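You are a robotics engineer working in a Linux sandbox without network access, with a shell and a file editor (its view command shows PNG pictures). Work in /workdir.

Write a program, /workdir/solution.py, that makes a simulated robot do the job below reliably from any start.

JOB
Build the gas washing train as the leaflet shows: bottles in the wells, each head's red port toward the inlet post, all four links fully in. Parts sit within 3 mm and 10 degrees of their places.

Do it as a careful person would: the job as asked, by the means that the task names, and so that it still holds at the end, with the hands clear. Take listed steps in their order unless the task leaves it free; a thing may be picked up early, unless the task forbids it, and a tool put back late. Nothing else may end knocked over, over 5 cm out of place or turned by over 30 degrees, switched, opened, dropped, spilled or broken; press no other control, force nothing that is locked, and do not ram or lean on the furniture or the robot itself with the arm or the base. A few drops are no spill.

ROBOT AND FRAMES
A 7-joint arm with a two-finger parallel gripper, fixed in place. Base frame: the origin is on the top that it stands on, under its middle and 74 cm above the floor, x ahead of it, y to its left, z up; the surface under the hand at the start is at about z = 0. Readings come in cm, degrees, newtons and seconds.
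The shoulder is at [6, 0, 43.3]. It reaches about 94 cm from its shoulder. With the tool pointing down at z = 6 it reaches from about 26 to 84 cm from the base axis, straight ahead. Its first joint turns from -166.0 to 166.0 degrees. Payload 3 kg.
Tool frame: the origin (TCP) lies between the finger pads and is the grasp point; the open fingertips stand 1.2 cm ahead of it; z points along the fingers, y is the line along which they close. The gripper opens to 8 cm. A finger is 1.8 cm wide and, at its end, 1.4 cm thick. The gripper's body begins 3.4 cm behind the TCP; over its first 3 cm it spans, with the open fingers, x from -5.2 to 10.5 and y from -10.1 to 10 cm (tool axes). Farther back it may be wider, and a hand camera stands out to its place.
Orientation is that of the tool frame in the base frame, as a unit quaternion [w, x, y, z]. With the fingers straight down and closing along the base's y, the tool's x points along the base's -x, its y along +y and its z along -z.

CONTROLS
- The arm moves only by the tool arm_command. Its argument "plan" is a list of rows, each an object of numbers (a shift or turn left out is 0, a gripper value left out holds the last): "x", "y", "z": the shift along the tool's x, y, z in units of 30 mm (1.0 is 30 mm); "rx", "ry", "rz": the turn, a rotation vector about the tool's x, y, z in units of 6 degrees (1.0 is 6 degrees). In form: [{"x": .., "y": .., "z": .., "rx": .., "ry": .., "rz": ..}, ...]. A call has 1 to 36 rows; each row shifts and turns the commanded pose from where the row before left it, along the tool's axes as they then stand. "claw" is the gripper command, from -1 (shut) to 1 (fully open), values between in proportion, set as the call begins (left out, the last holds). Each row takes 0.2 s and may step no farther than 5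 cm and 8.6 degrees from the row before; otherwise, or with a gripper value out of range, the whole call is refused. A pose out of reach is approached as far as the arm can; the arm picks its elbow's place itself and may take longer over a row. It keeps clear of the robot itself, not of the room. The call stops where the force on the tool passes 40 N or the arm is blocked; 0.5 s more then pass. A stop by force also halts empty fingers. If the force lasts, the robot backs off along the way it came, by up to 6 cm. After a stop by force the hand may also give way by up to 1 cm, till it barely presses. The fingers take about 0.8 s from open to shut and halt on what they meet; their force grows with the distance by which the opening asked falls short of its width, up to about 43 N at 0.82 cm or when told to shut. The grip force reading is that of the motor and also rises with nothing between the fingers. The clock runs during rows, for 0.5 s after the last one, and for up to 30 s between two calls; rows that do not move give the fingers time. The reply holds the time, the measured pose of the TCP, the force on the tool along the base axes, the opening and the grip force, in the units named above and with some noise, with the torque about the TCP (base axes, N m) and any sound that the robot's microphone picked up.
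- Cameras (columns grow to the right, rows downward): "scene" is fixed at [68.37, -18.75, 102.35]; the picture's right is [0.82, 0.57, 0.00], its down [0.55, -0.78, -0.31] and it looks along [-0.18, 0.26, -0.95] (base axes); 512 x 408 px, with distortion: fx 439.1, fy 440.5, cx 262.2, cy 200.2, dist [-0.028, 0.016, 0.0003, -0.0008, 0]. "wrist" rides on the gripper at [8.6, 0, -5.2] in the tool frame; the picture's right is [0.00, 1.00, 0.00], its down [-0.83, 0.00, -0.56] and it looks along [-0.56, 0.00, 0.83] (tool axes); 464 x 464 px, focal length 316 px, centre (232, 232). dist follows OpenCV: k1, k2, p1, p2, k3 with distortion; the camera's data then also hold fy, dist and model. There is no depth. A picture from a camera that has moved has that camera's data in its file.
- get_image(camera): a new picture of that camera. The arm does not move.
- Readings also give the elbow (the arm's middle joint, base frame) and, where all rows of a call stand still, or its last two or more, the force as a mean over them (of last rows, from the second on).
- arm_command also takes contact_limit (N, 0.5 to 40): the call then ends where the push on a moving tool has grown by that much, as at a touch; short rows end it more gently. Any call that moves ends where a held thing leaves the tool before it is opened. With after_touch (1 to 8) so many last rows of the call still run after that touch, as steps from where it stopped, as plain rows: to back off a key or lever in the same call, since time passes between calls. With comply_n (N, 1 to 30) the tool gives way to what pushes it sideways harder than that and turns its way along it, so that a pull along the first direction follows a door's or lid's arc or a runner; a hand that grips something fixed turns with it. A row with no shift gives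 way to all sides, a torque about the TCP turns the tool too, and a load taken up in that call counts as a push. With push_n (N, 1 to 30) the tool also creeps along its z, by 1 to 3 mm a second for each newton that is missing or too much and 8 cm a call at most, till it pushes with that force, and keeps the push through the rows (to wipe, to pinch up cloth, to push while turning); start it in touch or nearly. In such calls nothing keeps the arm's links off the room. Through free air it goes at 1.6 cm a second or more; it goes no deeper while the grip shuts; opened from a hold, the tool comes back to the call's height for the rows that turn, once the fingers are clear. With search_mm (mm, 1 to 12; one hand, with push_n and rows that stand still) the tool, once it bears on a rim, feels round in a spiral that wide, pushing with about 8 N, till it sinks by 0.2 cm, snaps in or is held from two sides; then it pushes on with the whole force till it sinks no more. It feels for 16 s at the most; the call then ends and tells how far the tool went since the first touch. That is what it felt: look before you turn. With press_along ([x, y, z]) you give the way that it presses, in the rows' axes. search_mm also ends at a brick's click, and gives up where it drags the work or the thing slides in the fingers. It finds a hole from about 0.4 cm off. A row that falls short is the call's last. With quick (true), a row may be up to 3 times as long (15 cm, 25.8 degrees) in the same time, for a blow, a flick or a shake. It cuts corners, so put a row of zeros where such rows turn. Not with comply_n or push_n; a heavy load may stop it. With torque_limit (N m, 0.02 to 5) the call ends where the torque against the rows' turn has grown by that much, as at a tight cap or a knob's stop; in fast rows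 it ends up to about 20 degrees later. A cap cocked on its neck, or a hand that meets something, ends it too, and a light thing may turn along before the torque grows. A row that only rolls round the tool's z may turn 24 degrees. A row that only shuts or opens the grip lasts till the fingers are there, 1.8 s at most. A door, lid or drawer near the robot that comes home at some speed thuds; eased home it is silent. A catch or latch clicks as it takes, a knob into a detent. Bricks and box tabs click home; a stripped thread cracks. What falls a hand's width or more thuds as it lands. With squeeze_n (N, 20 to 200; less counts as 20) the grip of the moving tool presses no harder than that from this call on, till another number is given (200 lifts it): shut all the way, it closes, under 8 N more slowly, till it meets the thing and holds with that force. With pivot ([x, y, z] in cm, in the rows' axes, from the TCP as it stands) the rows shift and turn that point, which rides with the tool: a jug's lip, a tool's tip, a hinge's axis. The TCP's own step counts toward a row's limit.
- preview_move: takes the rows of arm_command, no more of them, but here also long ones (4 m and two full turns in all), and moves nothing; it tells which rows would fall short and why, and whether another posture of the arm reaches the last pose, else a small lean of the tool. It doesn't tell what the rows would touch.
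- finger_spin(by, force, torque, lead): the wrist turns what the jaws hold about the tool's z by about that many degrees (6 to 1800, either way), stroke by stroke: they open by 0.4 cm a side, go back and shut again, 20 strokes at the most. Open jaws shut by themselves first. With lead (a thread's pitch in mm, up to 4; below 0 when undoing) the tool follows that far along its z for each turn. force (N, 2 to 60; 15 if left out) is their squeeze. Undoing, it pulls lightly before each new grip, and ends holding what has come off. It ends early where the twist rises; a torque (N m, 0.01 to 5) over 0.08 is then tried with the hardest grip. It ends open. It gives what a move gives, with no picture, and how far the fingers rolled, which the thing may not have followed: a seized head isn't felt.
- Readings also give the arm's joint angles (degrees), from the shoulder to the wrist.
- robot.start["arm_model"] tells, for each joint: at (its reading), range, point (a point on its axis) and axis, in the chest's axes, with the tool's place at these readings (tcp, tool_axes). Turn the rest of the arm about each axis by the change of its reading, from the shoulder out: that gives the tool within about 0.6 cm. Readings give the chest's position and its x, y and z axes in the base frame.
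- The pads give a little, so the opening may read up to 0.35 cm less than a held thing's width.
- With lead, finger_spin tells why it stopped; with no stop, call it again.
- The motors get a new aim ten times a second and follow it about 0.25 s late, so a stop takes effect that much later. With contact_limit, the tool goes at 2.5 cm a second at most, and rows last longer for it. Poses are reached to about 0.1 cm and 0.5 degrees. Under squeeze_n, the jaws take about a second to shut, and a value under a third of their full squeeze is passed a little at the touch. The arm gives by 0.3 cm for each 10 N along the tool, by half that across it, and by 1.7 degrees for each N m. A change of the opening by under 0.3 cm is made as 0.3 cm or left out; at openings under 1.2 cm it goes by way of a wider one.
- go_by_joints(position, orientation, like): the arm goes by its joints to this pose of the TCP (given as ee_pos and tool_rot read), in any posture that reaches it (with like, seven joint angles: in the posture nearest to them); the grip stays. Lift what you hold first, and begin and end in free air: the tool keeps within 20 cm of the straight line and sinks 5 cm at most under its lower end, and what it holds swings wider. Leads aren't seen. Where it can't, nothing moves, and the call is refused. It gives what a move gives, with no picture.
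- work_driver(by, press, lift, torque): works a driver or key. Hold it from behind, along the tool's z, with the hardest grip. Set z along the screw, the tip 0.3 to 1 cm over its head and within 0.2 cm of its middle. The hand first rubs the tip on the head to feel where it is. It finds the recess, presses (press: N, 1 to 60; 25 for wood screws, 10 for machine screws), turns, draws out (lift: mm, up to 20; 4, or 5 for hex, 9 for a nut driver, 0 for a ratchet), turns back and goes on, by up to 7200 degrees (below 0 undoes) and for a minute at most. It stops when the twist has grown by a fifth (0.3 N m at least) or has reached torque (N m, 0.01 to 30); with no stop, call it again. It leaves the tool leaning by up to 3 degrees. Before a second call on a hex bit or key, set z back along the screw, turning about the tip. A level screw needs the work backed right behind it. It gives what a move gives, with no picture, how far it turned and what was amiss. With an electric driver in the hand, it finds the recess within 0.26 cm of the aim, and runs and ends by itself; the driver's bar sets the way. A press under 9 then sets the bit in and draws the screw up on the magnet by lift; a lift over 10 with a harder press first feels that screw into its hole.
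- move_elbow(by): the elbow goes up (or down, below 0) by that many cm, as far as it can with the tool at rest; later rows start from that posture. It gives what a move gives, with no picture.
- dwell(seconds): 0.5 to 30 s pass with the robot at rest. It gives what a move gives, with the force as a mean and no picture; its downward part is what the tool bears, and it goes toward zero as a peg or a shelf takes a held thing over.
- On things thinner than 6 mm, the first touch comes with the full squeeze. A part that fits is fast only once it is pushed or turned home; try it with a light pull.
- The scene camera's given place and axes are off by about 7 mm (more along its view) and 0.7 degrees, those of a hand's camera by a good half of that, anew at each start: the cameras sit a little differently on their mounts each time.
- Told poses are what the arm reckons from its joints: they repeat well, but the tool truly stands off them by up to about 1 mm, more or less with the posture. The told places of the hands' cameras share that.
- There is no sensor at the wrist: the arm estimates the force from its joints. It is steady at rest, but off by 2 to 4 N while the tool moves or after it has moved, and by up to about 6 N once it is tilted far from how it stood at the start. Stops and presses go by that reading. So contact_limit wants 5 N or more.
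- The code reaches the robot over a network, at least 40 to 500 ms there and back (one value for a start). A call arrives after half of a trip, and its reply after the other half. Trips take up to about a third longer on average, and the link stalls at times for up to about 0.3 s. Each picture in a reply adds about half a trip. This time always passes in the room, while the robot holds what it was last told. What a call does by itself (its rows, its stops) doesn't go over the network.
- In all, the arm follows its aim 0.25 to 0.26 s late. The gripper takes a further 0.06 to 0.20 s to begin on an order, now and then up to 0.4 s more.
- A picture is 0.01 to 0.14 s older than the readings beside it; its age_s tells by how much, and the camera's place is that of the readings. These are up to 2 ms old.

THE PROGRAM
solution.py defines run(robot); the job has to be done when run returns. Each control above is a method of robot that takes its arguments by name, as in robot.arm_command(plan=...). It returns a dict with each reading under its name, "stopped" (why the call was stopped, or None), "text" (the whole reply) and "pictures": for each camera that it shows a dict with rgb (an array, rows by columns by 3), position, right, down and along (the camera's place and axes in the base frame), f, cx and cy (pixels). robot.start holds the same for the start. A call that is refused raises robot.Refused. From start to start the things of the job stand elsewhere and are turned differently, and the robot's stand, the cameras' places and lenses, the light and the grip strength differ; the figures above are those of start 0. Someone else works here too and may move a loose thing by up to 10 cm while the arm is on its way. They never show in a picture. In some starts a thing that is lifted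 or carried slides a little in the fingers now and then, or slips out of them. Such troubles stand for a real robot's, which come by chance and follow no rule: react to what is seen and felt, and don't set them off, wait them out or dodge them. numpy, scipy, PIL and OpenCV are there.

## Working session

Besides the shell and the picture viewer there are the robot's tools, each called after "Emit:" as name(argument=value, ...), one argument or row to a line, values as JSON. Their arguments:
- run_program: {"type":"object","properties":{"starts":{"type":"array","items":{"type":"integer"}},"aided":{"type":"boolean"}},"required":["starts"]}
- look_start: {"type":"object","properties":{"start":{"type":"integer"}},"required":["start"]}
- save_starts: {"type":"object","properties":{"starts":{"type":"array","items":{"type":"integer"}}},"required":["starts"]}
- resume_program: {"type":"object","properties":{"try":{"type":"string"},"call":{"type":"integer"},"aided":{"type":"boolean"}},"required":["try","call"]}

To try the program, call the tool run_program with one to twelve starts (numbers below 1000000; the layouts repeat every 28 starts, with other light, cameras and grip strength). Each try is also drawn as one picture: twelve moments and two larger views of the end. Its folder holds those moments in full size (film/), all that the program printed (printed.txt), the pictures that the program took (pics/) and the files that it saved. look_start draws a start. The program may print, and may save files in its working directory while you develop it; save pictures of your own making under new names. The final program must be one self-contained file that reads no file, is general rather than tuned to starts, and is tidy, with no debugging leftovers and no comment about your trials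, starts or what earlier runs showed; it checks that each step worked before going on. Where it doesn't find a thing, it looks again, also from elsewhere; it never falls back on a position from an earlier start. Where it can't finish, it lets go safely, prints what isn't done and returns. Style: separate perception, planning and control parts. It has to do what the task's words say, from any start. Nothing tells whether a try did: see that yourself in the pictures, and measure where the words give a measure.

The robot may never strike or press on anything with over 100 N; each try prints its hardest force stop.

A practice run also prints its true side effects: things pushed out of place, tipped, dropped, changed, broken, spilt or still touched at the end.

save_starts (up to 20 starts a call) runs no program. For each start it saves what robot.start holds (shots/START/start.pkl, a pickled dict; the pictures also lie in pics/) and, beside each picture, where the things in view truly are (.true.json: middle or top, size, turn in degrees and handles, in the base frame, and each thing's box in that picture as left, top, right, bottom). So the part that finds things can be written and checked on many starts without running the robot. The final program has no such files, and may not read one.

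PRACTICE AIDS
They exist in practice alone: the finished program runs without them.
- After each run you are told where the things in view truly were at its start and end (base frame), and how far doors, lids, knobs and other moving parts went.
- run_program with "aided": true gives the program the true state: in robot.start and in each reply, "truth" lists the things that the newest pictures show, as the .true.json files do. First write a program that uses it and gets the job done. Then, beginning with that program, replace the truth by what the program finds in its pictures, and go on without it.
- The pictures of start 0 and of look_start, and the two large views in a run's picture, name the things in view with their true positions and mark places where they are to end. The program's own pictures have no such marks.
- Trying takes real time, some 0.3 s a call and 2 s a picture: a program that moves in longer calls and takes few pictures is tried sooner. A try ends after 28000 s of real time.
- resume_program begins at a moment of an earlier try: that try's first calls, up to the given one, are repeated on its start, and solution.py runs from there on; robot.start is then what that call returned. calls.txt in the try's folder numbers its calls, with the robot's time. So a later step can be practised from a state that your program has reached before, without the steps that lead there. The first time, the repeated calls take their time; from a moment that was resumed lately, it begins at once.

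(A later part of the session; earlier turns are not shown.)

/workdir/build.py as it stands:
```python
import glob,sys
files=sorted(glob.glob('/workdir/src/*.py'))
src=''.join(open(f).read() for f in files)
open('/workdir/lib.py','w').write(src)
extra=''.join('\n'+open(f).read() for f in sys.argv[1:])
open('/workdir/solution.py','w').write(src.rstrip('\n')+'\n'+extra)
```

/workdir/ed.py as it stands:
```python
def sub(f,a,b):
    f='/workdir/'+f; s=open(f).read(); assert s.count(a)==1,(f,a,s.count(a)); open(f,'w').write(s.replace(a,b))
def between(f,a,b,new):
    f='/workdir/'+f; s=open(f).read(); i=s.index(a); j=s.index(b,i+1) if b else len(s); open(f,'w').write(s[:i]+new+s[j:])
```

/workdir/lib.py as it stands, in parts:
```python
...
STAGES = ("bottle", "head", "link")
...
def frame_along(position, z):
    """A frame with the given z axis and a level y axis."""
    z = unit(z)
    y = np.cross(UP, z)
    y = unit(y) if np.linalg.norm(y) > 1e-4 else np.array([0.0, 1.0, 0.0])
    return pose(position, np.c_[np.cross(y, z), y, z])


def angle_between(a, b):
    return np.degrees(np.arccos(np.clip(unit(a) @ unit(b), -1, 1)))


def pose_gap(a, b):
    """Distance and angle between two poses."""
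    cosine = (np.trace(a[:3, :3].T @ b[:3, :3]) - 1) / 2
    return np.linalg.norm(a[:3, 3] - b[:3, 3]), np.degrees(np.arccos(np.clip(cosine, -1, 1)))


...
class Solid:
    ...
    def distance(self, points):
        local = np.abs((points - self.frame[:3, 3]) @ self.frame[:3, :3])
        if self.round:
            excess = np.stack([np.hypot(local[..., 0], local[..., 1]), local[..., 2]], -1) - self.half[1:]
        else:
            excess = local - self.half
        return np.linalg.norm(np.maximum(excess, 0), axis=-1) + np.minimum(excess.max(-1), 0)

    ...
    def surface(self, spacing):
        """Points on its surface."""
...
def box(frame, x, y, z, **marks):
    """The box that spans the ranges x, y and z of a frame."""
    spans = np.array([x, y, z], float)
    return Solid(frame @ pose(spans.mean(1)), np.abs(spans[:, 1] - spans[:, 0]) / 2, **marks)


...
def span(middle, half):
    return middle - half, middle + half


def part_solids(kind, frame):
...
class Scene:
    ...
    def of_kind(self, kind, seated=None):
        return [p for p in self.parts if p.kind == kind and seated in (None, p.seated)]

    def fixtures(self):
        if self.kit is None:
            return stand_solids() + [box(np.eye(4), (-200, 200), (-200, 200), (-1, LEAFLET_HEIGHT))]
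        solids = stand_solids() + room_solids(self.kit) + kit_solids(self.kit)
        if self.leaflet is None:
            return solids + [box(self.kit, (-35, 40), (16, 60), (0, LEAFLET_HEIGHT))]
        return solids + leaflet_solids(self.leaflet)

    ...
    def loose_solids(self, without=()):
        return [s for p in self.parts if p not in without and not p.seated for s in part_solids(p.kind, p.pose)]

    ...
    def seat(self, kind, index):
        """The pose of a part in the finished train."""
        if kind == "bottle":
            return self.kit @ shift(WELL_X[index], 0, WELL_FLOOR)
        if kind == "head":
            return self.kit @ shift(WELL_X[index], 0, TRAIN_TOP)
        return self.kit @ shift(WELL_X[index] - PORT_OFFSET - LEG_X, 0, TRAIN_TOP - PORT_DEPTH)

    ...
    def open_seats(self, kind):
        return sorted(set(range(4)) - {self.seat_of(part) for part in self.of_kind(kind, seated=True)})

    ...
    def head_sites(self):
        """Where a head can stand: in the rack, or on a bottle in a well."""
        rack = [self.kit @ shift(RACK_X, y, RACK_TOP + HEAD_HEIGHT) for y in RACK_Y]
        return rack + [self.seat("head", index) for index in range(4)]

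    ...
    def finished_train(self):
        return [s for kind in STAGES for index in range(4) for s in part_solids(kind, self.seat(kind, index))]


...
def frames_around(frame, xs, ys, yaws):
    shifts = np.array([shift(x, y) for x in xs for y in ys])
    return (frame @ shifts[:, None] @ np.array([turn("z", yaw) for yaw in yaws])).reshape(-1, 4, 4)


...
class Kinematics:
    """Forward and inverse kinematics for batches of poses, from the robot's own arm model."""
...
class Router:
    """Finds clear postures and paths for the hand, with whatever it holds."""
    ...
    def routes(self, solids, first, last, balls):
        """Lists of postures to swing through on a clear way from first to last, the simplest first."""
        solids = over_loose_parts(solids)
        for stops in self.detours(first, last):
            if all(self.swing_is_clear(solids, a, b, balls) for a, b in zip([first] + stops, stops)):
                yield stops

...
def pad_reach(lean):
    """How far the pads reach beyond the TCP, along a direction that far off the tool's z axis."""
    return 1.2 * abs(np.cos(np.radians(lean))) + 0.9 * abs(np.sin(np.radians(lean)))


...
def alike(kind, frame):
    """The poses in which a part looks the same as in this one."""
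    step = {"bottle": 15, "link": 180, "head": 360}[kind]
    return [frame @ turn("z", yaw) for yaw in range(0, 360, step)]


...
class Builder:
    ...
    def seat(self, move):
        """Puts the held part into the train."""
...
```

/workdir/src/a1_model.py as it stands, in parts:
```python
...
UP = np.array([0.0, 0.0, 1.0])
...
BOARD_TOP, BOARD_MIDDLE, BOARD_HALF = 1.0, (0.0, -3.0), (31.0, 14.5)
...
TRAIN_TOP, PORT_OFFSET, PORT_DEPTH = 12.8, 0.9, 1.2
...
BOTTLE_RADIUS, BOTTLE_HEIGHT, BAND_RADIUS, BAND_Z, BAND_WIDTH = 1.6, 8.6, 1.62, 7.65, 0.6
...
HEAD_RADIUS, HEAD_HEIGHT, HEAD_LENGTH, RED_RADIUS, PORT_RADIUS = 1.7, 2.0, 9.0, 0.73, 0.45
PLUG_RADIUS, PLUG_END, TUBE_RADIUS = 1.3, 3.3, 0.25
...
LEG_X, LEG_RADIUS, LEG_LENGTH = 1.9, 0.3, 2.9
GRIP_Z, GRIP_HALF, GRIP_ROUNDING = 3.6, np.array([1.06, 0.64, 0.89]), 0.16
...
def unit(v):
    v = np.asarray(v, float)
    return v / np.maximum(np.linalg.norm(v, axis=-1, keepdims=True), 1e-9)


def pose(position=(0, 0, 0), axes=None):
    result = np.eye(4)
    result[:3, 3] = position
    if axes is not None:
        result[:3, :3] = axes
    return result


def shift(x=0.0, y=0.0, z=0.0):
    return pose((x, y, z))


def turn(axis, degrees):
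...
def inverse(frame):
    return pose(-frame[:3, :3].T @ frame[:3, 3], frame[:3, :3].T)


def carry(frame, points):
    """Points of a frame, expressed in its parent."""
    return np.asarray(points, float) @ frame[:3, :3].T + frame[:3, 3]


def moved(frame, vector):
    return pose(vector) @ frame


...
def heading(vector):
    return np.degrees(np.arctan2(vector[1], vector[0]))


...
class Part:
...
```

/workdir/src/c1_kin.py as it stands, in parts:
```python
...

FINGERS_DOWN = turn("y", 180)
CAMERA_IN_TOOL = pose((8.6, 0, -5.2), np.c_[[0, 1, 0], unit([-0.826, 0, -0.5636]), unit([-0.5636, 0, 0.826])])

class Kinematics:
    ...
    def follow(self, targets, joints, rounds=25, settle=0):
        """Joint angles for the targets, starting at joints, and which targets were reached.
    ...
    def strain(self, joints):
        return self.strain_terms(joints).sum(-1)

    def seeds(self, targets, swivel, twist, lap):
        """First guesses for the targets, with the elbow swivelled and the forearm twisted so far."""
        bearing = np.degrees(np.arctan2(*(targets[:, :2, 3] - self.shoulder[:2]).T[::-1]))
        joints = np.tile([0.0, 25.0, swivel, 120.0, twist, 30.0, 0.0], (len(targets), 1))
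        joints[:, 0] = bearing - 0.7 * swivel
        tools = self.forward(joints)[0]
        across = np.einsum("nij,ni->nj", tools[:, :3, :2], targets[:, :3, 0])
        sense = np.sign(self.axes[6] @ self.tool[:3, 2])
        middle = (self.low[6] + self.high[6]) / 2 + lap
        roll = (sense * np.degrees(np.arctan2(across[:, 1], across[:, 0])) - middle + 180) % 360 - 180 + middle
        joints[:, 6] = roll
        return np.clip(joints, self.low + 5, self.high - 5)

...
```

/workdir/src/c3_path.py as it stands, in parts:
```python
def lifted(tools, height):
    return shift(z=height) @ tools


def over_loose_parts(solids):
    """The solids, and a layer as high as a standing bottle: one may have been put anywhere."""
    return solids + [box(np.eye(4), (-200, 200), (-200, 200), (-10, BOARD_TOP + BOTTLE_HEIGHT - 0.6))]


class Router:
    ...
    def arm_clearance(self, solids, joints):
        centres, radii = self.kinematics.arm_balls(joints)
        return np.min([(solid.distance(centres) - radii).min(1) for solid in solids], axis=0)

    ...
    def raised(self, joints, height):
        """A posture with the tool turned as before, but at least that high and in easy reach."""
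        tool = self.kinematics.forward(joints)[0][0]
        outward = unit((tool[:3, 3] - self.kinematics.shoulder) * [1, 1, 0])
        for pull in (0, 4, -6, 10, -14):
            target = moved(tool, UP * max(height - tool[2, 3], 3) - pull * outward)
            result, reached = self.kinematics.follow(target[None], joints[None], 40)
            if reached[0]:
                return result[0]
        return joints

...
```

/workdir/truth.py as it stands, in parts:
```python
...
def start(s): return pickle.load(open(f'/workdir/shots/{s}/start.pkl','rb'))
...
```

View /workdir/v/a.png

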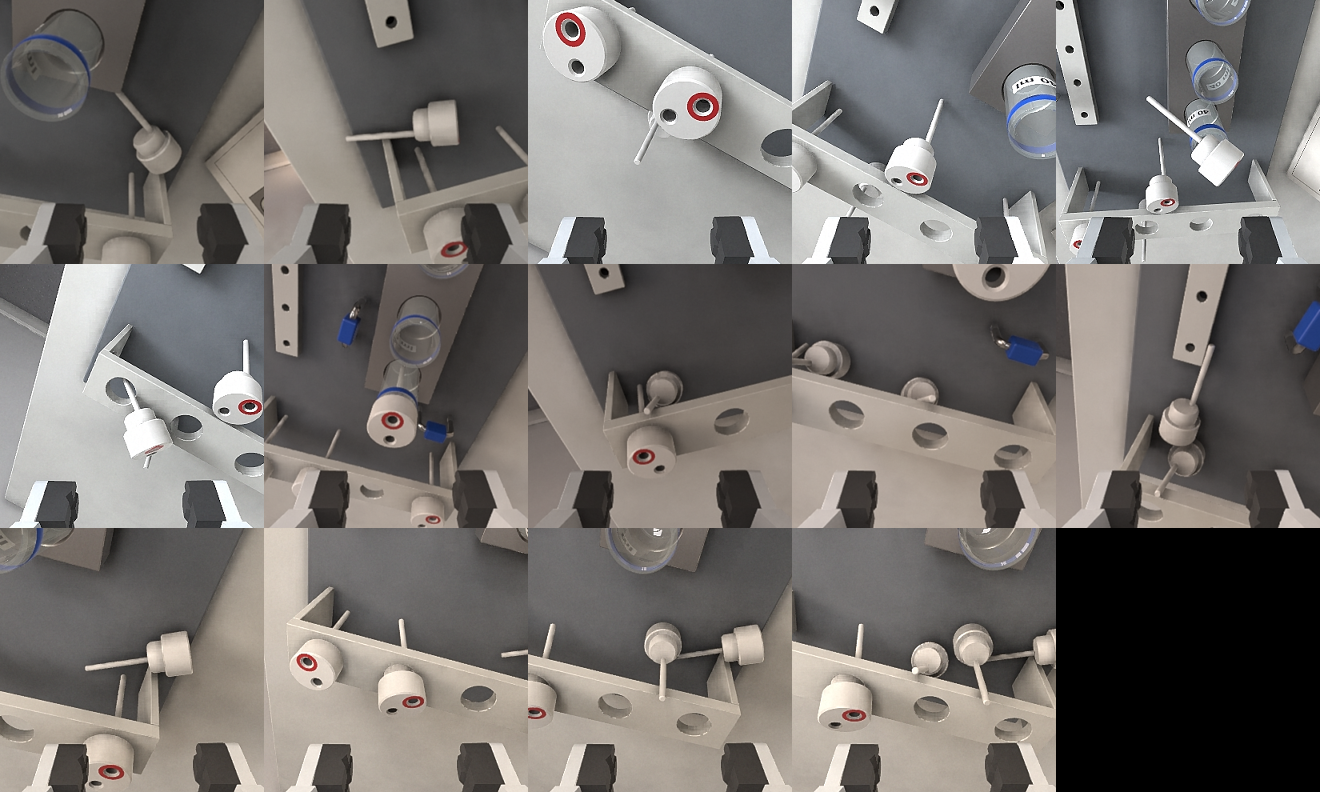

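```bash
cd /workdir; cp -r src src_v015
cat > src/c2_world.py <<'E'


def finger_balls(side, opening):
    """Clusters (centres, radius) of balls in the tool frame that cover a finger with a small margin."""
    here, inner = np.eye(4), side * opening / 2
    pad = box(here, span(0, 0.9), (inner, inner + side * 1.4), (-0.6, 1.2))
    knuckle = box(here, span(0, 1.0), (inner + side * 0.9, inner + side * 2.0), (-1.5, -0.9))
    root = box(here, span(0, 1.05), (inner + side * 0.9, inner + side * 2.6), (-3.4, -2.0))
    return [(pad.surface(0.6), 0.05), (np.r_[knuckle.surface(1.1), root.surface(1.1)], 0.15)]


def body_balls():
    """The same for the gripper's body, its camera and the wrist's flange."""
    here, clusters = np.eye(4), []
    for y in (-6.35, 0, 6.35):
        clusters += [(box(here, span(0, 1.3), span(y, 3.15), (-5.5, -4.1)).surface(1.3), 0.95),
                     (box(here, span(0, 1.5), span(y, 2.75), (-9.5, -7.3)).surface(1.9), 1.5)]
    camera = shift(9.35, 0, -6.45) @ turn("y", -34)
    return clusters + [(box(camera, span(0, 1.3), span(0, 1.3), span(0, 1.15)).surface(1.3), 0.25),
                       (np.linspace((3.5, 0, -8.8), (7.5, 0, -7.2), 4), 0.9),
                       (box(here, (-5.25, -3.0), span(0, 1.5), (-8.0, -4.3)).surface(1.3), 0.25),
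                       (box(here, span(0, 1.8), span(0, 8.0), (-12.6, -12.5)).surface(2.0), 2.2),
                       (np.linspace((0, 0, -14), (0, 0, -26), 5), 5.2)]


BODY_BALLS, FINGER_BALLS = body_balls(), {side: finger_balls(side, 0) for side in (-1, 1)}


def hand_balls(opening):
    return finger_balls(-1, opening) + finger_balls(1, opening) + BODY_BALLS


def load_balls(kind, in_hand):
    """A cluster of balls in the tool frame that covers a part held at the pose in_hand."""
    return [(np.concatenate([solid.surface(0.9) for solid in part_solids(kind, in_hand)]), 0.1)]


def tool_clearance(solids, tools, clusters, enough=3.0):
    """For each tool pose the least distance of the balls from the solids, capped at `enough`."""
    tools = np.asarray(tools).reshape(-1, 4, 4)
    spins, places = tools[:, :3, :3].transpose(0, 2, 1), tools[:, None, :3, 3]
    middles = np.array([centres.mean(0) for centres, _ in clusters])
    reaches = np.array([np.linalg.norm(centres - centres.mean(0), axis=1).max() + r for centres, r in clusters])
    middles, result = middles @ spins + places, np.zeros(len(tools)) + enough
    for solid in solids:
        bounds = solid.distance(middles) - reaches
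        for index in np.flatnonzero((bounds < result[:, None]).any(0)):
            near = np.flatnonzero((bounds[:, index] < result) & (result > -0.3))
            centres, radius = clusters[index]
            result[near] = np.minimum(result[near], solid.distance(centres @ spins[near] + places[near]).min(1) - radius)
    return result


def hand_clearance(solids, tools, openings, enough):
    """The same for the empty hand, with an opening for each pose."""
    for side, balls in FINGER_BALLS.items():
        enough = tool_clearance(solids, moved(tools, side * openings[:, None] / 2 * tools[:, :3, 1]), balls, enough)
    return tool_clearance(solids, tools, BODY_BALLS, enough)
E
python3 - <<'E'
from ed import *
sub('src/a1_model.py','''def moved(frame, vector):
    return pose(vector) @ frame
''','''def moved(frames, vectors):
    result = np.array(frames)
    result[..., :3, 3] += vectors
    return result
''')
sub('src/c3_path.py','''def lifted(tools, height):
    return shift(z=height) @ tools
''','''def outward(tools):
    """The level direction away from the robot."""
    return unit(tools[..., :3, 3] * [1, 1, 0])


def lifted(tools, height, slant=0.0):
    """Poses that much higher, and by `slant` cm farther out for each cm."""
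    return moved(tools, height * (UP + np.asarray(slant)[..., None] * outward(tools)))
''')
sub('src/c3_path.py','''        outward = unit((tool[:3, 3] - self.kinematics.shoulder) * [1, 1, 0])
''','')
sub('src/c3_path.py','- pull * outward)','- pull * outward(tool))')
sub('src/c1_kin.py','''    def seeds(''','''    def spare_reach(self, tools):
        """How much farther the wrist could get from the shoulder than each tool pose needs."""
        along = tools[:, :3, 2]
        wrist = tools[:, :3, 3] - WRIST_TO_TCP * along - self.shoulder
        ahead = (wrist * along).sum(1)
        return ARM_LENGTH - np.hypot(ahead, np.linalg.norm(wrist - ahead[:, None] * along, axis=1) - WRIST_OFFSET)

    def seeds(''')
sub('src/c1_kin.py','FINGERS_DOWN = turn("y", 180)\n','ARM_LENGTH, WRIST_OFFSET, WRIST_TO_TCP = 71.9, 8.8, 21.0\nFINGERS_DOWN = turn("y", 180)\n')
E
cat > src/c4_grasp.py <<'E'


STRAIGHT = {"bottle": 4.5, "head": 8.0, "link": 3.0}  # how far a part is lifted or lowered in a straight line
BLOCKED = 50.0  # costs from here on stand for what can't be done


@dataclass(eq=False)
class Grasp:
    """A way to hold a part: the tool's pose in the part's frame, and the gap between the pads, shut and open."""
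    hold: np.ndarray
    width: float
    opening: float
    slant: float = 0.0  # of the way to the part and back
    exact: bool = True  # the part stays as it is while the fingers shut


@dataclass
class Visit:
    """The hand's way to a part at `frame`: from the posture `joints` down in straight lines."""
    grasp: Grasp
    frame: np.ndarray
    cost: float
    joints: np.ndarray = None

    @property
    def tool(self):
        return self.frame @ self.grasp.hold


def pad_reach(lean):
    """How far the pads reach beyond the TCP, along a direction that far off the tool's z axis."""
    return 1.2 * abs(np.cos(np.radians(lean))) + 0.9 * abs(np.sin(np.radians(lean)))


def bottle_holds(upright):
    if upright:
        return 2 * BOTTLE_RADIUS, [(shift(z=z) @ turn("y", lean), cost + abs(lean) / 15)
                                   for z, cost in ((7.2, 0), (7.9, 0.4)) for lean in (0, -15, 15, -30, 30)]
    return 2 * BOTTLE_RADIUS, [(shift(z=z) @ turn("y", lean) @ shift(z=0.3) @ turn("z", flip), cost)
                               for z, cost in ((6.6, 0.4), (7.4, 0.6)) for lean in (38, 42, 46, 50, 58, 64)
                               for flip in (0, 180)]


def head_holds(upright):
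    return 2 * HEAD_RADIUS, [(shift(z=pad_reach(lean) + 0.3 - HEAD_HEIGHT) @ turn("z", yaw) @ turn("y", lean),
                              abs(lean) / 12) for yaw in range(0, 360, 20) for lean in (0, -12, 12, -24, 24)]


def link_holds(upright):
    """By the flat faces of its grip; a lying one across both legs, leaning, so that it can be stood up."""
    if upright:
        return 2 * GRIP_HALF[1], [(shift(z=GRIP_Z) @ turn("y", lean) @ shift(z=rise), abs(lean) / 15 + rise)
                                  for lean in (0, -15, 15, -30, 30) for rise in (0, 1.1)]
    return 2 * (LEG_X + LEG_RADIUS), [
        (shift(0, depth - pad_reach(90 - lean), 2.4) @ turn("x", lean) @ turn("z", flip), cost)
        for lean in (38, 42, 46, 50, 58, 62) for depth, cost in ((0.5, 0), (0.35, 0.8)) for flip in (-90, 90)]


def alike(kind, frame):
    """The poses in which a part looks the same as in this one."""
    step = {"bottle": 15, "link": 180, "head": 360}[kind]
    return [frame @ turn("z", yaw) for yaw in range(0, 360, step)]


def proper_picks(part, dearest=BLOCKED):
    """The ways to take a part that let it be seated, or stood up if it lies."""
    if not (part.upright or part.kind == "bottle" or part.kind == "link" and part.level):
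        return []
    width, holds = {"bottle": bottle_holds, "head": head_holds, "link": link_holds}[part.kind](part.upright)
    grasps = [(Grasp(hold @ FINGERS_DOWN, width, width + 1.1), cost) for hold, cost in holds if cost <= dearest]
    return [Visit(grasp, frame, cost) for frame in alike(part.kind, part.pose) for grasp, cost in grasps]


def crowding(solids, tools, widths, openings, slants):
    """What it costs to bring the open hand down to each tool pose and to shut it there."""
    floors, others = [s for s in solids if s.floor], [s for s in solids if not s.floor]
    lack = np.maximum(tools[:, 2, 2] + 0.35, 0) + np.maximum(np.abs(tools[:, 2, 1]) - 0.55, 0)
    for gaps in (openings, widths):
        lack += 0.04 - hand_clearance(floors, tools, gaps, np.where(lack > 0.3, -0.3, 0.04))
    room = np.where(lack > 0.3, -0.3, 1.2)
    for rise in (0, 0.8, 1.8, 3, 4.5, 6.5, 9):
        live = room > -0.3
        room[live] = hand_clearance(others, lifted(tools[live], rise, slants[live]), openings[live], room[live])
    lean = 1.5 * (1 + tools[:, 2, 2]) + 4 * np.abs(tools[:, 2, 1])
    return 2 * (1.2 - room) ** 2 + lean + penalty(lack + np.maximum(0.12 - room, 0))


def penalty(lack):
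    return np.where(lack > 1e-6, BLOCKED * (1 + lack), 0.0)


def rated(visits, solids):
    """Those of the visits that have room, with the crowding added to their costs; the cheapest first."""
    if not visits:
        return []
    columns = zip(*((v.tool, v.grasp.width, v.grasp.opening, v.grasp.slant) for v in visits))
    costs = crowding(solids, *map(np.array, columns)) + [visit.cost for visit in visits]
    return [replace(visits[i], cost=costs[i]) for i in np.argsort(costs, kind="stable") if costs[i] < BLOCKED]


@dataclass
class Handle:
    """A stretch of a part that the pads can pinch: across `axis`, or from any side if it is round."""
    middle: tuple
    half: tuple
    axis: int
    round: bool
    width: float
    askew: float  # by how many degrees the fingers may be off; the part then turns as they shut
    cost: float = 0.0


HANDLES = {
    "bottle": [Handle((0, 0, BOTTLE_HEIGHT / 2), (0, 0, 4.0), 2, True, 2 * BOTTLE_RADIUS, 25)],
    "head": [Handle((0, 0, -HEAD_HEIGHT / 2), (0, 0, 0.7), 2, True, 2 * HEAD_RADIUS, 12),
             Handle((-PORT_OFFSET, 0, -6.5), (0, 0, 2.2), 2, True, 2 * TUBE_RADIUS, 35, 1.0)],
    "link": [Handle((0, 0, 1.6), (0, 0, 1.2), 0, False, 2 * (LEG_X + LEG_RADIUS), 12),
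             Handle((0, 0, GRIP_Z), (0.5, 0, 0.5), 1, False, 2 * GRIP_HALF[1], 35),
             Handle((0, 0, GRIP_Z), (0.5, 0.3, 0), 2, False, 2 * GRIP_HALF[2], 25),
             Handle((-LEG_X, 0, 1.3), (0, 0, 1.1), 2, True, 2 * LEG_RADIUS, 55, 0.5),
             Handle((LEG_X, 0, 1.3), (0, 0, 1.1), 2, True, 2 * LEG_RADIUS, 55, 0.5)]}


class PinchSearch:
    """Seeks any way to pinch a part by a handle, for one that has to be put elsewhere first.

    A pinch is a row of numbers from -1 to 1: the hand's three angles, the spot on the handle, the spot
    on the pads, how far the fingers drag the part as they shut, their opening and the slant of the way.
    """

    def __init__(self, kinematics, part, handle, solids):
        self.kinematics, self.part, self.handle, self.solids = kinematics, part, handle, solids

    def shape(self, rows):
        """For each row the tool's pose, the part's pose when pinched, the opening, the slant and a cost."""
        part, handle = self.part, self.handle
        angles = rows[:, :3] * [200, 25, 65] + [0, 0, 180]
        tools = np.tile(np.eye(4), (len(rows), 1, 1))
        tools[:, :3, :3] = Rotation.from_euler("ZXY", angles, degrees=True).as_matrix()
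        spots = carry(part.pose, handle.middle + rows[:, 3:6] * handle.half)
        drags, closing, axis = 2.5 * rows[:, 8] ** 3, tools[:, :3, 1], part.pose[:3, handle.axis]
        on_pad = np.c_[0.7 * rows[:, 6], drags, 0.5 + 0.55 * rows[:, 7]]
        tools[:, :3, 3] = spots - np.einsum("nij,nj->ni", tools[:, :3, :3], on_pad)
        along = np.outer(closing @ axis, axis)
        across = unit(closing - along if handle.round else along)
        askew = np.arccos(np.clip((across * closing).sum(1), -1, 1))
        swing = Rotation.from_rotvec(unit(np.cross(across, closing)) * askew[:, None]).as_matrix()
        frames = np.tile(part.pose, (len(rows), 1, 1))
        frames[:, :3, :3] = swing @ part.pose[:3, :3]
        frames[:, :3, 3] = spots - drags[:, None] * closing + np.einsum("nij,nj->ni", swing, part.pose[:3, 3] - spots)
        openings = np.minimum(handle.width + 2 * np.abs(drags) + 2.5 + 1.5 * rows[:, 9], 7.9)
        slants = 0.35 * np.maximum(rows[:, 10], 0)
        overlap = np.minimum(0.9 - np.abs(on_pad[:, 0]), 1.2 - on_pad[:, 2])
        excess = np.degrees(askew) / handle.askew
        costs = (1.0 + handle.cost + 1.5 * excess ** 2 + np.abs(drags) + 3 * slants + 8 * np.maximum(0.45 - overlap, 0)
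                 + penalty(np.maximum(excess - 1, 0)))
        return tools, frames, openings, slants, costs

    def costs(self, rows):
        tools, frames, openings, slants, costs = self.shape(rows)
        spare = np.minimum(*(self.kinematics.spare_reach(lifted(tools, rise, slants)) for rise in (0, 10)))
        costs += 0.7 * np.maximum(2 - spare, 0) + penalty(np.maximum(0.3 - spare, 0) / 3)
        live = costs < 2 * BLOCKED
        tools, openings, slants, widths = tools[live], openings[live], slants[live], np.full(live.sum(), self.handle.width)
        own = np.full(len(tools), 0.6)
        for rise in (0, 0.7, 1.5, 2.5, 4, 6):
            own = hand_clearance(part_solids(self.part.kind, self.part.pose), lifted(tools, rise, slants), openings, own)
        shut = hand_clearance(part_solids(self.part.kind, np.eye(4)), np.linalg.inv(frames[live]) @ tools, widths + 0.4, 0.05)
        costs[live] += (crowding(self.solids, tools, widths, openings, slants) + 4 * (0.6 - own)
                        + penalty(np.maximum(0.25 - own, 0) + 0.05 - shut))
        return np.where(live, costs, costs + 4 * BLOCKED)

    def picks(self, random):
        """A varied choice of the pinches found, by breeding from the best of each round."""
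        rows = random.uniform(-1, 1, (2000, 11))
        costs = self.costs(rows)
        for spread in (0.35, 0.25, 0.18, 0.12, 0.08):
            parents = rows[self.varied(rows, costs, 12, 0.15)].repeat(30, axis=0)
            steps = random.normal(0, spread, parents.shape) * np.r_[0.25, np.ones(10)]
            children = np.clip(parents + steps * (random.random(parents.shape) < 0.6), -1, 1)
            rows, costs = np.r_[rows, children], np.r_[costs, self.costs(children)]
        chosen = [i for i in self.varied(rows, costs, 14, 0.15) if costs[i] < BLOCKED]
        if not chosen:
            return []
        return [Visit(Grasp(inverse(frame) @ tool, self.handle.width, opening, slant, exact=False), frame, cost)
                for tool, frame, opening, slant, _, cost in zip(*self.shape(rows[chosen]), costs[chosen])]

    @staticmethod
    def varied(rows, costs, count, apart):
        """The indices of the cheapest rows whose hand angles differ."""
        chosen, angles, costs = [], rows[:, :3] * [2, 0.25, 0.65], costs.copy()
        for _ in range(count):
            chosen.append(costs.argmin())
            costs[np.linalg.norm(angles - angles[chosen[-1]], axis=1) < apart] = np.inf
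        return chosen
E
cat > src/c5_plan.py <<'E'


@dataclass
class Move:
    part: Part
    pick: Visit
    place: Visit
    seats: bool

    @property
    def cost(self):
        return self.pick.cost + self.place.cost


def lying_poses(kind):
    """How a part can lie on something level, round the origin."""
    if kind == "link":
        return [shift(z=GRIP_HALF[1]) @ turn("x", side) @ shift(z=-2.3) for side in (90, -90)]
    radius, middle = (BOTTLE_RADIUS, BOTTLE_HEIGHT / 2) if kind == "bottle" else (HEAD_RADIUS, -HEAD_LENGTH / 3)
    return [shift(z=radius) @ turn("y", -90) @ shift(z=-middle)]


class Planner:
    """Decides which part goes where next, and how it is held."""

    def __init__(self, router, scene):
        self.router, self.kinematics, self.scene = router, router.kinematics, scene
        self.random = np.random.default_rng(0)

    def way_out(self, kind, visit, postures, solids):
        """For the postures that can leave a visit upward: the posture at the top, and the strain on the way."""
        grasp, tool = visit.grasp, visit.tool
        balls = hand_balls(grasp.opening) + load_balls(kind, inverse(grasp.hold))
        low = lifted(tool, STRAIGHT[kind], grasp.slant)
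        column = np.array([lifted(tool, rise, grasp.slant) for rise in np.arange(STRAIGHT[kind] + 2, 22)])
        for drift in (0, 8) if np.linalg.norm(tool[:2, 3]) < 50 else (0, -7):
            tops = moved(column, drift * outward(tool))
            clear = tool_clearance(over_loose_parts(solids), tops, balls) > 1.3
            stations = [low, (low + tops[clear.argmax()]) / 2, tops[clear.argmax()]]
            if not clear.any() or (drift and tool_clearance(solids, stations, balls).min() < 0.6):
                continue
            path = [np.array(postures)]
            good = self.router.arm_clearance(solids, path[0]) > 0
            for station in stations:
                joints, reached = self.kinematics.follow(np.tile(station, (len(good), 1, 1)), path[-1])
                good &= reached & (np.abs(joints - path[-1]).max(1) < 25)
                path.append(joints)
            if good.any():
                return list(zip(path[-1][good], self.kinematics.strain(np.array(path)).max(0)[good] + abs(drift) / 20))
        return []

    def reachable(self, kind, visits, solids, joints, most=96):
        """Those of the rated visits that the arm can make, with their postures; the best first among each dozen."""
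        spare = self.kinematics.spare_reach(np.array([visit.tool for visit in visits]).reshape(-1, 4, 4))
        visits = list(itertools.compress(visits, spare > 0.1))[:most]
        for first in range(0, len(visits), 12):
            batch = visits[first:first + 12]
            found = [replace(visit, joints=top, cost=visit.cost + strain + np.abs(top - joints).max() / 300)
                     for visit, postures in zip(batch, self.kinematics.postures([visit.tool for visit in batch]))
                     if postures for top, strain in self.way_out(kind, visit, postures, solids)]
            yield from sorted(found, key=lambda visit: visit.cost)

    def picks(self, part, solids, proper):
        """The rated ways to take a part: the proper ones, or else any pinches."""
        if proper:
            return rated(proper_picks(part), solids)
        searches = [PinchSearch(self.kinematics, part, handle, solids) for handle in HANDLES[part.kind]]
        return sorted((visit for search in searches for visit in search.picks(self.random)), key=lambda v: v.cost)

    def pick_cost(self, part, solids, proper):
        visits = self.reachable(part.kind, self.picks(part, solids, proper), solids, self.kinematics.zero, 36)
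        return next((visit.cost for visit in visits), BLOCKED)

    def place(self, part, grasp, goals, joints):
        """The best visit that takes a held part to one of the goals (frame, cost), or None."""
        solids = self.scene.solids(without=[part])
        if part.kind != "link" and not grasp.exact:  # a round part may lie rolled any way
            closing = grasp.hold[:3, 1]
            goals = [(frame @ turn("z", side - heading(closing)), cost) for frame, cost in goals for side in (90, -90)]
        visits = rated([Visit(grasp, frame, cost) for frame, cost in goals], solids)
        return next(self.reachable(part.kind, visits, solids, joints), None)

    def transfer(self, part, goals, joints, proper=True, seats=False):
        """The cheapest move of a part to one of the goals, or None."""
        solids, best, tried = self.scene.solids(without=[part]), None, []
        for pick in self.reachable(part.kind, self.picks(part, solids, proper), solids, joints, 180) if goals else ():
            if len(tried) > 20 or best and (len(tried) > 7 or pick.cost + 1 > best.cost - min(c for _, c in goals)):
                break
            if pick.grasp not in tried:
                tried.append(pick.grasp)
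                place = self.place(part, pick.grasp, goals, pick.joints)
                if place is not None and (best is None or pick.cost + place.cost < best.cost):
                    best = Move(part, pick, place, seats)
        return best

    def seating(self, part, joints):
        """The move of a part into the train, or None."""
        if part.kind == "link" and not part.upright:
            return None
        loose, body = self.scene.loose_solids(without=[part]), load_balls(part.kind, np.eye(4))
        seats = [self.scene.seat(part.kind, index) for index in self.scene.open_seats(part.kind)]
        seats = [s for s in seats if tool_clearance(loose, [lifted(s, rise) for rise in (0, 2, 4)], body).min() > 0.2]
        seats = seats if part.kind == "bottle" else seats[-1:]
        return self.transfer(part, [(goal, 0.0) for s in seats for goal in alike(part.kind, s)], joints, seats=True)

    def spare_places(self, part, upright):
        """The poses on the board or in the rack where a part may wait, with their costs."""
        scene, kind = self.scene, part.kind
        if kind == "head" and upright:
            others = [head.mark for head in scene.of_kind("head") if head is not part]
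            return [(site @ turn("z", yaw), 0.0) for site in scene.head_sites()[:4] for yaw in range(0, 360, 30)
                    if all(np.linalg.norm(site[:3, 3] - other) > 2 for other in others)]
        xs, ys = (-27.5, -24.5, -21.5, -18, -12, -6, 0, 6, 12, 17), (-14.5, -11, -7.5, -3, 2, 6, 9)
        spots = frames_around(scene.kit @ shift(z=BOARD_TOP), xs, ys, range(0, 360, 30))
        frames = np.concatenate([spots @ rest for rest in ([np.eye(4)] if upright else lying_poses(kind))])
        body = load_balls(kind, np.eye(4))
        outline = carry(inverse(scene.kit), body[0][0] @ frames[:, :3, :3].transpose(0, 2, 1) + frames[:, None, :3, 3])
        on_board = (np.abs(outline[..., :2] - BOARD_MIDDLE) < np.subtract(BOARD_HALF, 0.6)).all((1, 2))
        room = tool_clearance([s for s in scene.fixtures() if not s.floor], frames, body, 4.0)
        apart = tool_clearance(scene.loose_solids(without=[part]), frames, body, 8.0)
        costs = (4 - room) / 4 + (8 - apart) / 4 + np.linalg.norm(frames[:, :3, 3] - part.mark, axis=1) / 60
        free = on_board & (room > 1.2) & (apart > 3)
        return list(zip(frames[free], costs[free]))

    def later_solids(self, part):
        """What will be in the way when it is a part's turn."""
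        if part.kind != "link":
            return self.scene.solids(without=[part])
        others = self.scene.of_kind("bottle") + self.scene.of_kind("head") + [part]
        return self.scene.solids(without=others) + self.scene.finished_train()

    def waiting_places(self, part, upright):
        """The spare places from which a part can be taken properly when it is its turn, with that cost added."""
        places, solids = self.spare_places(part, upright), self.later_solids(part)
        if part.kind == "head":
            return places
        onward = {}
        for frame, cost in places:
            picks = proper_picks(Part(part.kind, frame, level=True), 0.5)
            picks = picks[::7] if part.kind == "bottle" and upright else picks
            onward.update({id(pick.frame): (frame, cost, pick.frame) for pick in picks})
        return places

    def parking(self, part, upright, proper, joints):
        """The move of a part to a spare place, or None."""
        return self.transfer(part, self.waiting_places(part, upright), joints, proper)
E
```

```text
(no output)
```

```bash
cd /workdir; python3 - <<'E'
from ed import *
between('src/c5_plan.py','    def waiting_places(',None,'''    def waiting_places(self, part, upright):
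        """The spare places from which a part can be taken properly when it is its turn, with that cost added."""
        places = self.spare_places(part, upright)
        if part.kind == "head" or not places:
            return places
        width, holds = PROPER_HOLDS[part.kind](upright)
        holds = [turn("z", yaw) @ hold @ FINGERS_DOWN for hold, cost in holds if cost < 0.5 for yaw in (0, 180)]
        tools = (np.array([frame for frame, _ in places])[:, None] @ holds).reshape(-1, 4, 4)
        costs = crowding(self.later_solids(part), tools, *np.outer([width, width + 1.1, 0], np.ones(len(tools))))
        best = costs.reshape(len(places), -1).argsort(1)[:, :2] + len(holds) * np.arange(len(places))[:, None]
        best, onward = best[costs[best] < BLOCKED], np.full(len(places), BLOCKED)
        for index, postures in zip(best, self.kinematics.postures(tools[best], thorough=False)):
            if postures:
                place = index // len(holds)
                onward[place] = min(onward[place], costs[index] + self.kinematics.strain(postures[0]))
        return [(frame, cost + more) for (frame, cost), more in zip(places, onward) if more < 4]

    def refuge(self, part, grasp, joints):
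        """The visit to a place where a part that is held can be put for now, or None."""
        for upright in (True, False) if grasp.exact else (False,):
            visit = self.place(part, grasp, self.spare_places(part, upright), joints)
            if visit is not None:
                return visit
        return None

    def escape(self, tool, joints, balls, held):
        """Tool poses that lead up from a pose until the hand is above all loose parts."""
        solids, path = self.scene.solids(without=[held]), []
        others = [solid for solid in solids if not solid.floor]
        while tool_clearance(over_loose_parts(solids), tool, balls)[0] < 1.3 and len(path) < 10:
            steps = np.array([lifted(tool, 2.0, slant) for slant in (0, 0.35, 0.8, -0.8)])
            postures, reached = self.kinematics.follow(steps, np.tile(joints, (len(steps), 1)))
            if not reached.any():
                break
            choice = np.where(reached, tool_clearance(others, steps, balls, 0.3), -np.inf).argmax()
            tool, joints = steps[choice], postures[choice]
            path.append(tool)
        return path

    def effort(self, part, solids):
        """What it costs to get a part out from among the solids."""
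        cost = self.pick_cost(part, solids, True)
        return cost if cost < 3.5 else min(cost, 1 + self.pick_cost(part, solids, False))

    def would_be_shut_in(self, link):
        """Whether a link is better moved now, before the train is in the way."""
        if (link, link.moves) not in self.later_efforts:
            self.later_efforts[link, link.moves] = self.effort(link, self.later_solids(link))
        later = self.later_efforts[link, link.moves]
        return later > 3.5 and later > 1.2 + self.effort(link, self.scene.solids(without=[link]))

    def preparations(self, part, joints):
        """Moves that make a part easier to seat: stood up at a spare place, or put there as it is."""
        if proper_picks(part):
            yield self.transfer(part, self.waiting_places(part, True), joints)
        yield self.transfer(part, self.waiting_places(part, part.upright), joints, proper=False)

    def options(self, joints):
        """The moves to try, the most useful first; None for each that isn't possible."""
        scene = self.scene
        stage = next(kind for kind in STAGES if scene.open_seats(kind))
        loose = sorted((part for part in scene.parts if not part.seated and part.moves < 6),
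                       key=lambda p: (p.moves > 2, p.upright == (p.kind == "bottle"),
                                      abs(carry(inverse(scene.kit), p.mark)[1])))
        due = [part for part in loose if part.kind == stage]
        for link in loose:
            if link.kind == "link" != stage and self.would_be_shut_in(link):
                yield from self.preparations(link, joints)
        for part in due:
            yield self.seating(part, joints)
            if stage == "bottle" and not part.upright:
                yield from self.preparations(part, joints)
        for part in due:
            if not (part.kind == "head" and part.upright):
                yield from self.preparations(part, joints)
        spots = [part.mark for part in due] + [scene.seat(stage, index)[:3, 3] for index in scene.open_seats(stage)]
        for part in loose:
            if part.kind not in (stage, "head") and np.linalg.norm((spots - part.mark)[:, :2], axis=1).min() < 9:
                yield from self.preparations(part, joints)

    def next_move(self, joints):
        return next((move for move in self.options(joints) if move is not None), None)

''')
sub('src/c5_plan.py','''        self.random = np.random.default_rng(0)
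''','''        self.random, self.later_efforts = np.random.default_rng(0), {}
''')
sub('src/c4_grasp.py','''def alike(kind''','''PROPER_HOLDS = {"bottle": bottle_holds, "head": head_holds, "link": link_holds}


def alike(kind''')
sub('src/c4_grasp.py','proper_picks(part, dearest=BLOCKED)','proper_picks(part)')
sub('src/c4_grasp.py','''{"bottle": bottle_holds, "head": head_holds, "link": link_holds}[part.kind](part.upright)''','PROPER_HOLDS[part.kind](part.upright)')
sub('src/c4_grasp.py',' for hold, cost in holds if cost <= dearest]',' for hold, cost in holds]')
E
cat > t6.py <<'E'
from truth import *
import sys,time
def desc(sc,p):
    q=inverse(sc.kit)@p
    return f"({q[0,3]:.1f},{q[1,3]:.1f},{q[2,3]:.1f})"
def lean(T): return angle_between(T[:3,2],-UP)
def sim(s,sc,verbose=True):
    K=Kinematics(start(s)); R=Router(K); P=Planner(R,sc); q=np.array(start(s)['joint angles'],float)
    n=0; t00=time.time()
    while any(sc.open_seats(k) for k in STAGES) and n<30:
        t0=time.time(); m=P.next_move(q)
        if m is None: pickle.dump((sc,q),open(f'scenes/stuck{s}.pkl','wb')); print(s,'STUCK',[(p.kind,desc(sc,p.pose),round(p.tilt)) for p in sc.parts if not p.seated],flush=True); return False
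        g=m.pick.grasp; sol=sc.solids(without=[m.part]); hb=hand_balls(g.opening)
        r1=next(R.routes(sc.solids(),q,m.pick.joints,hb),None); r2=next(R.routes(sol,m.pick.joints,m.place.joints,hb+load_balls(m.part.kind,inverse(g.hold))),None)
        if (verbose and (not m.seats or not m.part.upright or m.cost>5.5)) or r1 is None or r2 is None:
            print(s,n,m.part.kind,desc(sc,m.part.pose),'t%.0f'%m.part.tilt,'->','SEAT' if m.seats else desc(sc,m.place.frame),'' if g.exact else 'PINCH o%.1f s%.2f a%.0f'%(g.opening,g.slant,pose_gap(m.pick.frame,m.part.pose)[1]),'w%.1f'%g.width,
              'lean %.0f/%.0f'%(lean(m.pick.tool),lean(m.place.tool)),'c %.1f %.1f'%(m.pick.cost,m.place.cost),'r',r1 and len(r1),r2 and len(r2),'%.0fs'%(time.time()-t0),flush=True)
        p=m.part; p.pose=m.place.frame; p.moves+=1; p.seated=m.seats; p.level=True; q=m.place.joints; n+=1
        if p.kind=='bottle' and not p.upright: p.pose=frame_along(p.pose[:3,3],p.pose[:3,2])
    print(s,'done',n,'moves %.0fs'%(time.time()-t00),flush=True); return True
if __name__=='__main__':
    for s in map(int,sys.argv[1:]): sim(s,pickle.load(open(f'scenes/{s}.pkl','rb')))
E
python3 build.py; export OMP_NUM_THREADS=1 OPENBLAS_NUM_THREADS=1; (timeout 550 python3 t6.py 0 2 8 17 > o1.txt 2>&1 & timeout 550 python3 t6.py 1 13 9 > o2.txt 2>&1; wait); cat o1.txt o2.txt
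```

```text
0 0 link (17.6,-7.4,1.0) t0 -> (-18.0,-14.5,1.0) PINCH o7.8 s0.00 a2 w4.4 lean 23/23 c 2.6 1.6 r 1 2 13s
0 12 link (-6.0,10.3,1.6) t100 -> (-20.4,4.0,1.6) PINCH o6.0 s0.12 a5 w4.4 lean 11/0 c 3.5 0.8 r 2 1 6s
0 13 link (-20.4,4.0,1.6) t90 -> (-21.5,-14.5,1.0)  w4.4 lean 32/58 c 1.2 2.1 r 2 2 2s
0 done 15 moves 30s
2 2 link (30.9,-11.2,1.6) t90 -> (-21.5,3.7,1.6) PINCH o7.9 s0.23 a10 w1.8 lean 6/6 c 10.4 2.0 r 1 2 6s
2 10 link (6.8,-7.3,1.0) t0 -> (-18.0,-7.5,1.0) PINCH o7.4 s0.00 a0 w4.4 lean 38/38 c 1.6 1.6 r 2 2 7s
2 12 link (-2.4,-8.2,1.0) t0 -> (-18.0,-14.5,1.0) PINCH o6.8 s0.00 a6 w4.4 lean 35/35 c 2.1 1.2 r 2 2 7s
2 14 link (-21.5,3.7,1.6) t90 -> (-21.5,-14.5,1.0)  w4.4 lean 32/58 c 1.2 2.1 r 3 3 2s
2 done 16 moves 48s
8 10 link (-0.1,-10.4,1.0) t0 -> (-18.0,-7.5,1.0) PINCH o7.7 s0.00 a1 w4.4 lean 3/2 c 1.4 0.7 r 2 1 8s
8 12 link (12.6,-16.5,0.9) t91 -> (-23.8,-14.5,1.6) PINCH o3.8 s0.00 a9 w1.8 lean 10/15 c 2.7 1.5 r 2 3 5s
8 13 link (-23.8,-14.5,1.6) t90 -> (-21.5,-14.5,1.0)  w4.4 lean 48/42 c 3.7 1.1 r 3 2 2s
8 done 15 moves 53s
17 0 bottle (-31.2,4.7,1.6) t90 -> (-20.8,3.8,2.6) PINCH o7.1 s0.00 a2 w3.2 lean 22/22 c 1.8 1.0 r 1 2 23s
17 1 bottle (-20.8,3.8,2.6) t90 -> SEAT  w3.2 lean 40/50 c 1.5 1.0 r 2 3 3s
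17 2 link (31.4,-22.7,0.6) t90 -> (-21.5,3.7,1.6) PINCH o3.6 s0.00 a18 w1.8 lean 22/19 c 7.2 1.7 r 2 3 6s
17 10 link (-5.6,-6.7,1.0) t0 -> (-24.5,-7.5,1.0) PINCH o6.1 s0.00 a1 w4.4 lean 26/26 c 2.2 1.2 r 2 3 6s
17 12 link (2.2,-8.1,1.0) t0 -> (-24.5,-7.5,1.0) PINCH o6.3 s0.00 a5 w4.4 lean 17/17 c 1.8 1.5 r 2 1 6s
17 14 link (-21.5,3.7,1.6) t90 -> (-27.5,-11.0,1.0)  w4.4 lean 32/58 c 1.1 2.3 r 3 3 2s
17 16 link (-14.8,-17.6,1.6) t90 -> (-21.5,-16.8,1.6) PINCH o2.4 s0.00 a1 w0.6 lean 3/3 c 1.7 1.0 r 2 1 8s
17 17 link (-21.5,-16.8,1.6) t90 -> (-21.5,-14.5,1.0)  w4.4 lean 28/62 c 1.0 1.5 r 3 3 2s
17 done 19 moves 59s
1 0 bottle (-0.8,11.4,1.7) t81 -> (-15.9,-7.3,2.6) PINCH o5.9 s0.03 a13 w3.2 lean 5/5 c 1.7 5.6 r 1 2 21s
1 1 bottle (-15.9,-7.3,2.6) t90 -> SEAT  w3.2 lean 52/38 c 2.3 0.9 r 2 3 4s
1 3 bottle (-32.1,6.3,1.6) t90 -> (-22.3,-11.2,2.6) PINCH o6.2 s0.08 a1 w3.2 lean 35/35 c 2.0 1.6 r 2 1 5s
1 4 bottle (-22.3,-11.2,2.6) t90 -> SEAT  w3.2 lean 32/58 c 1.9 1.3 r 2 3 3s
1 12 link (0.1,-8.6,1.0) t0 -> (-18.0,9.0,1.0) PINCH o5.9 s0.00 a2 w4.4 lean 9/9 c 1.5 0.8 r 2 3 8s
1 STUCK [('link', '(32.4,-1.4,1.0)', 93)]
13 10 link (17.5,-9.0,1.0) t0 -> (-18.0,6.0,1.0) PINCH o3.5 s0.00 a0 w0.6 lean 34/34 c 2.3 1.7 r 2 2 6s
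13 STUCK [('link', '(31.6,7.2,1.0)', 73)]
9 10 link (-21.6,-16.4,1.3) t83 -> (-21.5,-12.2,1.6) PINCH o3.8 s0.01 a7 w1.8 lean 19/24 c 1.9 0.8 r 1 1 6s
9 11 link (-21.5,-12.2,1.6) t90 -> (-21.5,-14.5,1.0)  w4.4 lean 48/42 c 0.9 1.2 r 2 2 1s
9 13 link (-4.1,-17.6,0.7) t84 -> (-22.7,-9.0,1.6) PINCH o4.4 s0.00 a11 w1.8 lean 22/0 c 1.8 1.1 r 2 2 6s
9 14 link (-22.7,-9.0,1.6) t90 -> (-21.5,-14.5,1.0)  w4.4 lean 32/58 c 0.6 1.5 r 2 2 1s
9 done 16 moves 28s
```

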